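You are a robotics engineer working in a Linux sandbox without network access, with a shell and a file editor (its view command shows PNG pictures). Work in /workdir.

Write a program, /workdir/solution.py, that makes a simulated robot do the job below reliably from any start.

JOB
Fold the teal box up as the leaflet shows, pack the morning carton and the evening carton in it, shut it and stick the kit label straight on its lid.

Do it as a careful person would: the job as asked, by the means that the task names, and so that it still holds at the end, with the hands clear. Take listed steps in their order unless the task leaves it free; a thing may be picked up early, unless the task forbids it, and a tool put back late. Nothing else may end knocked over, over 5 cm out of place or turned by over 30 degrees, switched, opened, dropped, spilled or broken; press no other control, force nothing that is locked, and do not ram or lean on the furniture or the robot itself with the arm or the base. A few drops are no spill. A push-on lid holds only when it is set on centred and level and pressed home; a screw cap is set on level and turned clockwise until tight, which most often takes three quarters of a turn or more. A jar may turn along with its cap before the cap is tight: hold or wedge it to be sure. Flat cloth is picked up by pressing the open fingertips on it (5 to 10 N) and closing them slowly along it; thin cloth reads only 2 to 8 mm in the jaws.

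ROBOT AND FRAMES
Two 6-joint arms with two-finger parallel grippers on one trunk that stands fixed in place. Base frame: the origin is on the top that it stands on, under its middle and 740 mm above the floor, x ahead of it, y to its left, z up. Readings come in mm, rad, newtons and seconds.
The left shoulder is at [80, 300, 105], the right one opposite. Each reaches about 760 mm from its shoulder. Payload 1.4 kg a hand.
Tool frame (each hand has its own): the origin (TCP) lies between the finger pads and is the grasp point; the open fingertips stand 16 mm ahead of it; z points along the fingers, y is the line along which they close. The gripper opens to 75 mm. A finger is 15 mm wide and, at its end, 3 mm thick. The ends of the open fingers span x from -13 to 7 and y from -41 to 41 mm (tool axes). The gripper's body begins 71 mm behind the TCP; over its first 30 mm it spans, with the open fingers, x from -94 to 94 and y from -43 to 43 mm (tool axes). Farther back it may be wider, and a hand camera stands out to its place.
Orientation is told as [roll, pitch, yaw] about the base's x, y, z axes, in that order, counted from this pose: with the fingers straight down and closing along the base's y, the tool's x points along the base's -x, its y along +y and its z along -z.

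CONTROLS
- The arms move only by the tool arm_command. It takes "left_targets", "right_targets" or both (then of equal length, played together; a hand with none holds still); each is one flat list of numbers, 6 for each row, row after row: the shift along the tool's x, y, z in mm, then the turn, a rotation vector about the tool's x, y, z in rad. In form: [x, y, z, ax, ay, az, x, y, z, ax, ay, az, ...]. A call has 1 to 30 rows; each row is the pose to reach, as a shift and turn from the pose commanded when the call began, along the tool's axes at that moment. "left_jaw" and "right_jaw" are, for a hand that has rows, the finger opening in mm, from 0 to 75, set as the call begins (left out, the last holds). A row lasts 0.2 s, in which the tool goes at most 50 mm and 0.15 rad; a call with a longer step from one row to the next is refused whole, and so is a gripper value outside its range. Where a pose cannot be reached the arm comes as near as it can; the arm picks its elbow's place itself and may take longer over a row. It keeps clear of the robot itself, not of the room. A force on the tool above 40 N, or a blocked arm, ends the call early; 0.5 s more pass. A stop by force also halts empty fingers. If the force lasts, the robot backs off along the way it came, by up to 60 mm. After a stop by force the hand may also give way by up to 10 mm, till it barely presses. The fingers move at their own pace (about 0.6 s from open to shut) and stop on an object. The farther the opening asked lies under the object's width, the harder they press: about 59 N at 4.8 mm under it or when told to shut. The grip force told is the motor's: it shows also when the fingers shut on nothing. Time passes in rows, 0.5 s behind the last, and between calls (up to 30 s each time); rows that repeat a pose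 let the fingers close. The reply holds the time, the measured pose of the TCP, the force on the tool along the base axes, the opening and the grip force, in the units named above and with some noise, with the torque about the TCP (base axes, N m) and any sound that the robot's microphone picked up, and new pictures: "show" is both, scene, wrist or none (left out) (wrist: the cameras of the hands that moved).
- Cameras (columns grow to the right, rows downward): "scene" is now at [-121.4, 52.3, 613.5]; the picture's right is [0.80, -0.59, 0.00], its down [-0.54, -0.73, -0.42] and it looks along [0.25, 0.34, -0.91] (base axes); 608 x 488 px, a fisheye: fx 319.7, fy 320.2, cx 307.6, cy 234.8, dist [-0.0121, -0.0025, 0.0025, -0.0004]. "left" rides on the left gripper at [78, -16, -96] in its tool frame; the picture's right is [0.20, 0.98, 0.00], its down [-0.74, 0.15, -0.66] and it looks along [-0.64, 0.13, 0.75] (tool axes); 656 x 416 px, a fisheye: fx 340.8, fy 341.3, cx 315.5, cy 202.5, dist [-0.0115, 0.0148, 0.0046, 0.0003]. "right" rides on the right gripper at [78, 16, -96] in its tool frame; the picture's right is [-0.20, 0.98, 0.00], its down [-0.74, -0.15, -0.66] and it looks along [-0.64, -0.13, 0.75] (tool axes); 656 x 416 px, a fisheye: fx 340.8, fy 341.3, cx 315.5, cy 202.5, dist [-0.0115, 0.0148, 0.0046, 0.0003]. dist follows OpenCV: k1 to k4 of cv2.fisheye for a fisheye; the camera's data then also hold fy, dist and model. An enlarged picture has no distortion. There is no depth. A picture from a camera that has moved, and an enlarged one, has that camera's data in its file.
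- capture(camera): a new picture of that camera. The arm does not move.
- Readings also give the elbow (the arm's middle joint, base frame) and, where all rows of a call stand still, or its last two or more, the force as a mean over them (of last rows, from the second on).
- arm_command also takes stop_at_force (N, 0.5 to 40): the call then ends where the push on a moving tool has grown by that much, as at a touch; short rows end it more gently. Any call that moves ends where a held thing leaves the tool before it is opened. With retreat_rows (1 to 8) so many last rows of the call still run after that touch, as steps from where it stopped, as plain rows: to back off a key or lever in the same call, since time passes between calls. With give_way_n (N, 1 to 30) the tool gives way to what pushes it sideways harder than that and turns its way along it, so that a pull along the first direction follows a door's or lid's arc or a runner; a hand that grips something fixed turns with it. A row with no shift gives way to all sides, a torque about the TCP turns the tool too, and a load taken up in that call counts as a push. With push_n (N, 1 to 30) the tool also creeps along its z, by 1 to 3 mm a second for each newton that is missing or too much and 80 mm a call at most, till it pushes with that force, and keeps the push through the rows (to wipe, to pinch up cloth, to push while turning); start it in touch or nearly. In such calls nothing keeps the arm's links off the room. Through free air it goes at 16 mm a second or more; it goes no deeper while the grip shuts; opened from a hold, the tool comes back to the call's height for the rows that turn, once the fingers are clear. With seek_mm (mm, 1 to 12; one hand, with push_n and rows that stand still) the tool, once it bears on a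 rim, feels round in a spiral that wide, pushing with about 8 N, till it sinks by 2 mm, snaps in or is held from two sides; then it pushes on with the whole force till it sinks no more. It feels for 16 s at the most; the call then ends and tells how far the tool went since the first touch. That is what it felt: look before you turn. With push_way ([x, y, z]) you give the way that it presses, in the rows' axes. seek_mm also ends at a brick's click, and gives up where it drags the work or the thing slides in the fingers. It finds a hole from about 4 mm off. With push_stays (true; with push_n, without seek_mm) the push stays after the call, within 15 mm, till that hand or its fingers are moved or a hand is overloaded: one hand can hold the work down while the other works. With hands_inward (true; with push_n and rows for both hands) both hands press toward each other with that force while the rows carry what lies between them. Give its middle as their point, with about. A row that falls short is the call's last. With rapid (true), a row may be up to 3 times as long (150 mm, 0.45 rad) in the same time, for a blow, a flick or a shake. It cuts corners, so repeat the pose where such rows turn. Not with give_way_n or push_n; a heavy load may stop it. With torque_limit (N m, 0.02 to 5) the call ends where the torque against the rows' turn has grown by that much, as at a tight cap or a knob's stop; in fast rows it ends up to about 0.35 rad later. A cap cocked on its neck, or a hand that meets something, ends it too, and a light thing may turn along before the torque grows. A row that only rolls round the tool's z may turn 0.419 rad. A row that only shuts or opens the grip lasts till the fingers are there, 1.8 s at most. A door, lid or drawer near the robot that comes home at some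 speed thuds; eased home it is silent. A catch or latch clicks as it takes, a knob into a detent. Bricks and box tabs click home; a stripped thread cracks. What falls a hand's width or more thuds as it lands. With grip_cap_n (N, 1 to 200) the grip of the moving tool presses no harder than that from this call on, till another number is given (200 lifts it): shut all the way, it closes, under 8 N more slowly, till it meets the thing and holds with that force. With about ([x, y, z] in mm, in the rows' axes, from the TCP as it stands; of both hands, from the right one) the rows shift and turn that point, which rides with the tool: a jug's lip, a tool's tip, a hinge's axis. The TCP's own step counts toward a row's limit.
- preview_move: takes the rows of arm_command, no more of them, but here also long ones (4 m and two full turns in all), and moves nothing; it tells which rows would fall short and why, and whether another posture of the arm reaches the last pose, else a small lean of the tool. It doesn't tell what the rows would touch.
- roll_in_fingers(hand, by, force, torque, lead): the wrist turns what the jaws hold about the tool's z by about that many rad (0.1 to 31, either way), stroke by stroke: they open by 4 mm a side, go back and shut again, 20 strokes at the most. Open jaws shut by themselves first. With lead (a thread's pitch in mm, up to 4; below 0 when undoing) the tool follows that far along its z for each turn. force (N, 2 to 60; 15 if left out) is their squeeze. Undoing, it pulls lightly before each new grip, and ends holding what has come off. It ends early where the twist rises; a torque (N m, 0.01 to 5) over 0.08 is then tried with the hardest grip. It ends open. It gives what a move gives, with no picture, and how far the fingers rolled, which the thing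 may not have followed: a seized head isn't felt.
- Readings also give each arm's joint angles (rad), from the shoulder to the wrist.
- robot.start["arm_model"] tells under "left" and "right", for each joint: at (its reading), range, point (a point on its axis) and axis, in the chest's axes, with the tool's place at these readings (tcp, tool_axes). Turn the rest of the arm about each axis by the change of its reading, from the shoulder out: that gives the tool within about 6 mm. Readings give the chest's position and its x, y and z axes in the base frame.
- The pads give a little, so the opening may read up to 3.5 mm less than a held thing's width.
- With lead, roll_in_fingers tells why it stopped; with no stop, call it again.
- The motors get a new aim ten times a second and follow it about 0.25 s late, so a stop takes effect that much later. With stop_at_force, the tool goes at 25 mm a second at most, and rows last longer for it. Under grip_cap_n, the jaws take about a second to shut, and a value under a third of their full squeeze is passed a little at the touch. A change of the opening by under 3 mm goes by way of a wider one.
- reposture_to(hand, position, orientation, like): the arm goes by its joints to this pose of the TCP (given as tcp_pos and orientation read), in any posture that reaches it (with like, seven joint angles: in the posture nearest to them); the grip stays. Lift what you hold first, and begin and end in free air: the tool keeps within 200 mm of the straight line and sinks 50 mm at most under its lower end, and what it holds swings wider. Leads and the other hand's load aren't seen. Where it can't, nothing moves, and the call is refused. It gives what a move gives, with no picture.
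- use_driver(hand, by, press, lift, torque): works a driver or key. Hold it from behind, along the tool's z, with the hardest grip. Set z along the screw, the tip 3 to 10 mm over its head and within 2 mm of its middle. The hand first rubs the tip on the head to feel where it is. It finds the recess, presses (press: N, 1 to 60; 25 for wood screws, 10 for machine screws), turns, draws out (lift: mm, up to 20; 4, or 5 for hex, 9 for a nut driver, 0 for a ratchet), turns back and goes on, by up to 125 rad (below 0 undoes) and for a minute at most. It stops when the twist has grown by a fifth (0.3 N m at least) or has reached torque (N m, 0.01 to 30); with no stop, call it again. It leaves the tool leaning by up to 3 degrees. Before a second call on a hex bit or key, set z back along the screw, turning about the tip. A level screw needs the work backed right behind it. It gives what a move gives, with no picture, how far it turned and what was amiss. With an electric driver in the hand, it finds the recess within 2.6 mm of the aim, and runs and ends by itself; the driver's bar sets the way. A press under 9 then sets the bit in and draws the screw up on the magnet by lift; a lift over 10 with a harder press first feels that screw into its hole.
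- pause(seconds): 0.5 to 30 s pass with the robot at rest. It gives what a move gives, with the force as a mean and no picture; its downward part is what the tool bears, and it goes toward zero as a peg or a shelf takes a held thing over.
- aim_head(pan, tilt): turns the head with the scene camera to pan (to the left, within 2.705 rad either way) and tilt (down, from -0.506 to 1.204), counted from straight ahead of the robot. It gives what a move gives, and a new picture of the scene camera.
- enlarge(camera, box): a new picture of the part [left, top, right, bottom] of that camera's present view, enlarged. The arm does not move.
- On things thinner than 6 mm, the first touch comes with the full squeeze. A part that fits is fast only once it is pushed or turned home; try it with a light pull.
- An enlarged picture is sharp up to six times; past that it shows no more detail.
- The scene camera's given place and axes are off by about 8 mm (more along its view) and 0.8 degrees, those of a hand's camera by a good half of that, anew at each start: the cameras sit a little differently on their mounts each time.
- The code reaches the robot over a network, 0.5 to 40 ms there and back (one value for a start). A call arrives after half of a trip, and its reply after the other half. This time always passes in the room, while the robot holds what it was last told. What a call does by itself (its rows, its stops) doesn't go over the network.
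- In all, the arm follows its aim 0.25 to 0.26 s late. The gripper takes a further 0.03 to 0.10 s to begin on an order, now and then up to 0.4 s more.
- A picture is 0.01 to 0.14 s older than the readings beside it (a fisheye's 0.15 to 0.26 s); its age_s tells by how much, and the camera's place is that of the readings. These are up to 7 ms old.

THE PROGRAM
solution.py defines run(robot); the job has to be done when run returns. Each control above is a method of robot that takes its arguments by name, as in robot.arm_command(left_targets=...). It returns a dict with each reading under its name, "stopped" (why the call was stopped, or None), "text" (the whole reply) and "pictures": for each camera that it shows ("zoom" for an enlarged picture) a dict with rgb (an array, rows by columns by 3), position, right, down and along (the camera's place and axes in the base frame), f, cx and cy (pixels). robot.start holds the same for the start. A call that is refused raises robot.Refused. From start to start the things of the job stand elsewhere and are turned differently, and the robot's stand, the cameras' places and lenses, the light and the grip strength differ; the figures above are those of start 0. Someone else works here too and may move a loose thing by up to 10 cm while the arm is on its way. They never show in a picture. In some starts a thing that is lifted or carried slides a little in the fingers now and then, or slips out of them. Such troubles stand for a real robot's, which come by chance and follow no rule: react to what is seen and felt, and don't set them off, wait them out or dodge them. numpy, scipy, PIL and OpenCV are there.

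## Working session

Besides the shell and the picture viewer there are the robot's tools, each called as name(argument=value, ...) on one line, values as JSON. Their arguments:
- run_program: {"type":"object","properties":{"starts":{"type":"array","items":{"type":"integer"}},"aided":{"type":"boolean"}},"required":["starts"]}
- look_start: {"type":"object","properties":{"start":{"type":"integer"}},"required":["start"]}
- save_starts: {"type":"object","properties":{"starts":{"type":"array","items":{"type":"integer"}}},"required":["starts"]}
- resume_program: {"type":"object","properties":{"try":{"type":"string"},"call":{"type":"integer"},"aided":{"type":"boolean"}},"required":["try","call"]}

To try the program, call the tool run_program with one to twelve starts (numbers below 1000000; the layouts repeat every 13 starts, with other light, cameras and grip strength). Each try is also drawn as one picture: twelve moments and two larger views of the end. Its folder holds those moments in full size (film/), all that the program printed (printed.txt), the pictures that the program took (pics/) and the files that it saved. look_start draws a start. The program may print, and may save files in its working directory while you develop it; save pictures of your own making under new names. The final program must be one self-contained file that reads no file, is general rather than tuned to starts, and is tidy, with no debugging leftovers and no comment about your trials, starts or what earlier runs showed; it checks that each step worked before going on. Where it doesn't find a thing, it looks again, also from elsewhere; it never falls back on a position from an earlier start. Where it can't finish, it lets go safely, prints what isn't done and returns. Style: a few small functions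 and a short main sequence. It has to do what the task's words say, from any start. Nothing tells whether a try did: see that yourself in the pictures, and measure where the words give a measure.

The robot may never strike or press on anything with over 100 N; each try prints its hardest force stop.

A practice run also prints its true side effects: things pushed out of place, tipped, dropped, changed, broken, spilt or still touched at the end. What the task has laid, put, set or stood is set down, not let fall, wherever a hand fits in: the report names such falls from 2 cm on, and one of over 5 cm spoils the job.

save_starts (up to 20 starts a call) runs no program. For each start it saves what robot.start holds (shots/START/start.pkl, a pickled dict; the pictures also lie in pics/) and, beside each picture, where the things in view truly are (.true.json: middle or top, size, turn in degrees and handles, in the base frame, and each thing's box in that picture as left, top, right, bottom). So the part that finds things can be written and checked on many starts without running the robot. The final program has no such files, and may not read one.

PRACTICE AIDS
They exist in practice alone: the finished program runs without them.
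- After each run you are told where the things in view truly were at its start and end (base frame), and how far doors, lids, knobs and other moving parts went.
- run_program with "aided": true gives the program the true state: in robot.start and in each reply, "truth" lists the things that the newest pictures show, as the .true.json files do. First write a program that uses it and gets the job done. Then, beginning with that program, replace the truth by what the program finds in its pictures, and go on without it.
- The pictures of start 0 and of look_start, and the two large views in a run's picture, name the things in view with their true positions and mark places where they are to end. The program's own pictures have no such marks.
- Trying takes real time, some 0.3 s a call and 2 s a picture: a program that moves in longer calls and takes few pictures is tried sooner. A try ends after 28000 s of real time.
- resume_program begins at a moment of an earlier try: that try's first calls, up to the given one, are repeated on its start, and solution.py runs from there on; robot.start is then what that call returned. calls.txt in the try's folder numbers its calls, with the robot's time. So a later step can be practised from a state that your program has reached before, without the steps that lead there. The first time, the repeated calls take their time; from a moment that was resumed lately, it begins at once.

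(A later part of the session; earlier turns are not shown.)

```bash
cd /workdir; ls; ls dev runs
```

```text
dev
pics
runs
shots
solution.py
start0
dev:
__pycache__
ana.py
cal.py
cal_10.pkl
cal_23.pkl
e1.py
fake.py
fits5.pkl
g1.py
g2.py
g3.py
g4.py
g5.py
g6.py
g7.py
g8.py
geo.py
kin.py
kin0.py
lab.py
mont.py
rig.py
rig0.py
see.py
use.sh

runs:
002_start4
003_start10
004_start10
005_start10
005_start23
006_start10
007_start10
008_start10
```

```bash
cd /workdir/dev; cat kin.py rig.py lab.py e1.py
```

```text
import numpy as np
from scipy.spatial.transform import Rotation

SIDE = {"left": 1.0, "right": -1.0}
DOWN = np.diag([-1.0, 1.0, -1.0])
UPPER_ARM, FOREARM, FOREARM_BEND = 264.0, np.hypot(245.0, 60.0), np.arctan2(60.0, 245.0)
WRIST, HAND, CRANK = 74.0, 166.3, 44.0
LOW = np.array([-2.583, -1.536, 0.035, -1.536, 0.035, -2.059])
HIGH = np.array([3.019, 2.059, 3.054, 1.536, 3.107, 2.059])


def turn(axis, angle):
    c, s = np.cos(angle), np.sin(angle)
    i, j = {"x": (1, 2), "y": (2, 0), "z": (0, 1)}[axis]
    T = np.eye(4)
    T[i, i], T[i, j], T[j, i], T[j, j] = c, -s, s, c
    return T


def shift(x=0.0, y=0.0, z=0.0):
    T = np.eye(4)
    T[:3, 3] = x, y, z
    return T


def frame(R, p):
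    T = np.eye(4)
    T[:3, :3], T[:3, 3] = R, p
    return T


def inverse(T):
    return frame(T[:3, :3].T, -T[:3, :3].T @ T[:3, 3])


def carry(T, points):
    return np.asarray(points, float) @ T[:3, :3].T + T[:3, 3]


def unit(v):
    v = np.asarray(v, float)
    return v / np.linalg.norm(v, axis=-1, keepdims=True)


def to_row(T):
    return np.r_[T[:3, 3], Rotation.from_matrix(T[:3, :3]).as_rotvec()]


def from_row(row):
    return frame(Rotation.from_rotvec(row[3:6]).as_matrix(), row[:3])


def links(hand, q):
    """Frames of shoulder, elbow, wrist, hand root and tool at the joint angles q."""
    s = SIDE[hand]
    shoulder = shift(60, 300 * s, 105) @ turn("z", -s * q[0]) @ shift(20) @ turn("y", q[1])
    elbow = shoulder @ shift(z=UPPER_ARM) @ turn("y", q[2] - np.pi / 2)
    wrist = elbow @ shift(245, 0, 60) @ turn("y", q[3])
    root = wrist @ shift(WRIST) @ turn("z", s * (q[4] - np.pi / 2))
    tool = root @ turn("x", -s * q[5]) @ shift(HAND, 0, -CRANK) @ turn("y", np.pi / 2)
    return shoulder, elbow, wrist, root, tool


def forward(hand, q):
    return links(hand, q)[-1]


def joints(hand, T):
    """Joint angles that put the tool at T, whether or not they lie within their ranges."""
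    s = SIDE[hand]
    root = carry(T, [-CRANK, 0, -HAND]) - [60, 300 * s, 105]
    heading = np.arctan2(root[1], root[0])
    R = turn("z", -heading)[:3, :3] @ T[:3, :3]
    swing, pitch = np.arcsin(np.clip(R[1, 2], -1, 1)), np.arctan2(-R[2, 2], R[0, 2])
    out = np.hypot(root[0], root[1]) - 20 - WRIST * np.cos(pitch)
    up = root[2] + WRIST * np.sin(pitch)
    bend = np.arccos(np.clip((out**2 + up**2 - UPPER_ARM**2 - FOREARM**2) / (2 * UPPER_ARM * FOREARM), -1, 1))
    lean = np.arctan2(out, up) - np.arctan2(FOREARM * np.sin(bend), UPPER_ARM + FOREARM * np.cos(bend))
    elbow = bend + FOREARM_BEND if bend > 0 else -1.0
    x = ((turn("y", pitch) @ turn("z", swing))[:3, :3].T @ R)[:, 0]
    return np.array([-s * heading, lean, elbow, pitch - lean - elbow + np.pi / 2, np.pi / 2 + s * swing, -s * np.arctan2(x[1], -x[2])])


def margin(hand, T):
    q = joints(hand, T)
    return min((q - LOW).min(), (HIGH - q).min())


def rpy_pose(p, rpy):
    return frame(Rotation.from_euler("xyz", rpy).as_matrix() @ DOWN, p)


def pose_rpy(T):
    return Rotation.from_matrix(T[:3, :3] @ DOWN).as_euler("xyz")


def aim(p, z, x):
    """Pose at p with the fingers along z and the camera's side as near to x as may be."""
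    z = unit(z)
    y = unit(np.cross(z, x))
    return frame(np.c_[np.cross(y, z), y, z], p)


def between(A, B, step=20.0, swing=0.1, least=1):
    """Poses on the straight way from A (left out) to B."""
    row = to_row(inverse(A) @ B)
    n = int(np.ceil(max(np.linalg.norm(row[:3]) / step, np.linalg.norm(row[3:]) / swing, least, 1)))
    return [A @ from_row(row * (i + 1) / n) for i in range(n)]


def jacobian(hand, q, point):
    """How a point that rides with the tool moves and how the tool turns with each joint."""
    s = SIDE[hand]
    shoulder, elbow, wrist, root, _ = links(hand, q)
    axes = np.array([[0, 0, -s], shoulder[:3, 1], elbow[:3, 1], wrist[:3, 1], s * root[:3, 2], -s * root[:3, 0]])
    pivots = np.array([[60, 300 * s, 0]] + [F[:3, 3] for F in (shoulder, elbow, wrist, root, root)])
    return np.c_[np.cross(axes, point - pivots), axes].T
from cal import *

FRICTION = np.array([0.003, 0.0105, 0.010, 0.005, 0.007, 0.006])
STIFFNESS = np.array([80.0, 80.0, 80.0, 10.0, 10.0, 10.0])
TIP = np.array([0.5, 0.0, 16.0])


class Trouble(Exception):
    pass


class Arm:
    """One arm, commanded in true poses: its errors and the joints' friction are made up for."""

    def __init__(self, hand, state):
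        self.hand, self.errors = hand, ERROR_MEAN.copy()
        self.hear(state)
        self.sent, self.wanted, self.drag, self.push = self.read, self.q, np.zeros(6), np.zeros(3)

    def hear(self, state):
        self.read = rpy_pose(state[self.hand + "_tcp_pos"], state[self.hand + "_orientation"])
        self.q = joints(self.hand, self.read)
        self.width, self.force = state[self.hand + "_gripper_width"], np.array(state[self.hand + "_force"])

    @property
    def pose(self):
        load = STIFFNESS * (self.q - joints(self.hand, self.sent) + FRICTION * self.drag)
        return true_pose(self.hand, self.errors, self.q, gravity_torques(self.hand, self.q) + load[1:5])

    @property
    def goal(self):
        return true_pose(self.hand, self.errors, self.wanted)

    def solve(self, T):
        q = first = joints(self.hand, T)
        for _ in range(4):
            q = q + first - joints(self.hand, true_pose(self.hand, self.errors, q))
        return q

    def rows(self, path):
        """Rows for a path of steps, each a pose and the force that the fingertips are to exert."""
        begin, rows = inverse(self.sent), []
        for T, push in path:
            q = np.clip(self.solve(T), LOW + 0.03, HIGH - 0.03)
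            self.drag = np.clip(self.drag + 3 * (q - self.wanted) / FRICTION, -1, 1)
            lead = 1e-3 * push @ jacobian(self.hand, q, carry(forward(self.hand, q), TIP))[:3] / STIFFNESS
            self.wanted, self.push = q, push
            self.sent = forward(self.hand, np.clip(q + lead + FRICTION * self.drag, LOW + 0.015, HIGH - 0.015))
            rows += to_row(begin @ self.sent).tolist()
        return rows

    def way(self, stations, step=25.0):
        """Steps from the present goal through stations, each a pose or a pose with a force."""
        path = [(self.goal, self.push)]
        for station in stations:
            T, push = station if isinstance(station, tuple) else (station, np.zeros(3))
            last, pushed = path[-1]
            poses = between(last, T, step, 0.11, np.linalg.norm(push - pushed) / 3)
            path += [(P, pushed + (push - pushed) * (i + 1) / len(poses)) for i, P in enumerate(poses)]
        return path[1:]


class Rig:
    def __init__(self, robot):
        self.robot, self.state = robot, robot.start
        self.arms = {hand: Arm(hand, robot.start) for hand in SIDE}

    def hear(self, state):
        self.state = state
        for arm in self.arms.values():
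            arm.hear(state)

    def reposture(self, hand, q):
        arm = self.arms[hand]
        T = forward(hand, q)
        self.hear(self.robot.reposture_to(hand=hand, position=T[:3, 3].tolist(), orientation=pose_rpy(T).tolist()))
        arm.sent, arm.wanted, arm.drag, arm.push = T, np.array(q, float), np.zeros(6), np.zeros(3)

    def play(self, paths, jaws=None, **options):
        n = max(len(path) for path in paths.values())
        for i in range(0, n, 30):
            order = dict(options)
            for hand, path in paths.items():
                order[hand + "_targets"] = self.arms[hand].rows((list(path) + [path[-1]] * n)[i:min(i + 30, n)])
                if jaws and hand in jaws and i == 0:
                    order[hand + "_jaw"] = float(jaws[hand])
            self.hear(self.robot.arm_command(**order))
            if self.state["stopped"] or "out of reach" in self.state["text"]:
                raise Trouble(self.state["stopped"] or self.state["text"])

    def move(self, hand, *stations, jaw=None, step=25.0, rest=0, **options):
        path = self.arms[hand].way(stations, step)
        self.play({hand: path + path[-1:] * rest}, None if jaw is None else {hand: jaw}, **options)


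def tip_at(p, z, x, point=TIP):
    return aim(p, z, x) @ shift(*-np.asarray(point))
"""development helpers"""
import pickle, os, re, numpy as np
from rig import *
from rig0 import Rec
np.set_printoptions(precision=1,suppress=True,linewidth=200)
SHORT={'front wall':'F','back wall':'B','lid':'lid','tuck flap':'tuck','outer wall':'O','wall top':'T','inner wall':'I','front ear':'fe','back ear':'be','lid wing':'w'}
def short(n):
    n=n.replace('teal box ','');s=''
    if n.startswith('left '): s,n='l',n[5:]
    if n.startswith('right '): s,n='r',n[6:]
    return s+SHORT[n]
def angles(r): return {short(t['name']):t['now'] for t in r.get('truth',[]) if 'now' in t and t['name'].startswith('teal')}
def thing(r,name='teal box'): return ([t for t in r.get('truth',[]) if t['name']==name]+[None])[0]
def tline(r):
    b=thing(r)
    return (f"box {[int(v) for v in b['centre']]} {b['yaw']:.0f}/{b['tilt']} " if b else '')+' '.join(f'{k}{v:.0f}' for k,v in sorted(angles(r).items()) if abs(v)>.5)
def felt(a):
    J=jacobian(a.hand,a.q,carry(a.read,TIP))[:3]*1e-3;t=(joints(a.hand,a.sent)-a.q-FRICTION*a.drag)
    return np.linalg.lstsq(J.T/(STIFFNESS*FRICTION)[:,None],t/FRICTION,rcond=None)[0]
PARK=np.array([-0.3,-0.3,1.75,1.1,1.57,0])
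class Lab(Rig):
    def __init__(s,robot):
        super().__init__(Rec(robot)); s.out=open('out.txt','w'); s.no=int(re.search(r'start(\d+)',os.getcwd()).group(1)); s.scene=View(robot.start['pictures']['scene']) if 'scene' in robot.start['pictures'] else None
        f=f'/workdir/dev/cal_{s.no}.pkl'
        if os.path.exists(f):
            e,s.B=pickle.load(open(f,'rb'))
            for h in SIDE: s.arms[h].errors=e[h]
    def log(s,*a): print(f'[{s.robot.n}]',*a,file=s.out,flush=True)
    def say(s,tag,h=None,TIP=TIP):
        o=''
        if h:
            a=s.arms[h];I=inverse(s.B);o=f'tip {carry(I@a.pose,TIP)} err {carry(I@a.pose,TIP)-carry(I@a.goal,TIP)} F {I[:3,:3]@felt(a)} w{a.width:.0f}'
        snd=[l for l in s.state['text'].split('\n') if 'sound' in l or 'heard' in l]
        s.log(tag,o,tline(s.robot.last),*snd)
    def head(s,pan,tilt): s.scene=View(s.robot.aim_head(pan=pan,tilt=tilt)['pictures']['scene'])
    def zoom(s,P,half=80):
        u,v=s.scene.pixels(P);u=np.clip(u,half,608-half);v=np.clip(v,half,488-half)
        return View(s.robot.enlarge(camera='scene',box=[int(u-half),int(v-half),int(u+half),int(v+half)])['pictures']['zoom'])
    def wait(s,t): s.hear(s.robot.pause(seconds=t))
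from lab import *
def run(robot):
    g=Lab(robot);B=g.B;V=lambda *f:B[:3,:3]@np.array(f,float)
    g.reposture('right',PARK)
    g.head(0,1.05)
    hold=lambda z:B@tip_at([70,0,z],[-.5,0,-.85],[.8,0,0],(5.8,0,16))
    g.reposture('left',g.arms['left'].solve(hold(40)));g.move('left',hold(3),(hold(3),V(0,0,-12)),jaw=75,step=10);g.say('hold','left')
    cs=lambda a:(np.cos(np.radians(a)),np.sin(np.radians(a)))
    lean=lambda a:[cs(a)[1],0,-cs(a)[0]]
    tests={'in8':(lean(8),[0,1,0],(.5,-37.5,16),75),'in25':(lean(25),[0,1,0],(.5,-37.5,16),75),'in50':(lean(50),[0,1,0],(.5,-37.5,16),75),'out11':(lean(11),[0,1,0],(.5,2,16),0),'out0':(lean(0),[0,1,0],(.5,2,16),0)}
    best=(0,)
    for name,(z,x,pt,jaw) in tests.items():
        S=lambda u,v,z=z,x=x,pt=pt:B@tip_at([u,-25,v],z,x,pt)
        arc=lambda r,a,f=0:(S(-88.2-r*cs(a)[0],r*cs(a)[1]),V(f*cs(a)[0],0,-f*cs(a)[1]))
        if name=='in8': g.reposture('right',g.arms['right'].solve(S(-220,30)))
        g.move('right',S(-220,30),S(-217,5),(S(-217,0),V(0,0,-1.5)),step=12,jaw=jaw);g.say(name+' down','right',pt)
        g.move('right',(S(-211,0),V(0,0,-1.5)),(S(-211,0),V(4,0,-1.5)),step=3);g.say('push','right',pt)
        for a in (1.5,3,6): g.move('right',arc(122,a,4),step=2);g.say(f'arc {a}','right',pt)
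        A=angles(g.state);s=A.get('lO',0)+A.get('lT',0)/2+A.get('lI',0)/2
        if s>=best[0]: best=(s,S,pt,jaw)
        g.move('right',arc(122,6),arc(135,6),step=5);g.say('release','right',pt)
    _,S,pt,jaw=best
    g.move('right',S(-220,30),S(-217,5),(S(-217,0),V(0,0,-1.5)),(S(-211,0),V(0,0,-1.5)),(S(-211,0),V(4,0,-1.5)),step=12,jaw=jaw)
    for a in (6,12,18,24,30): g.move('right',arc(122,a,4),step=3);g.say(f'arc {a}','right',pt)
    g.zoom(carry(B,[-150,0,30]),60);g.robot.capture(camera='right')
    g.move('right',arc(122,30),arc(140,25),step=5);g.say('release','right',pt)
```

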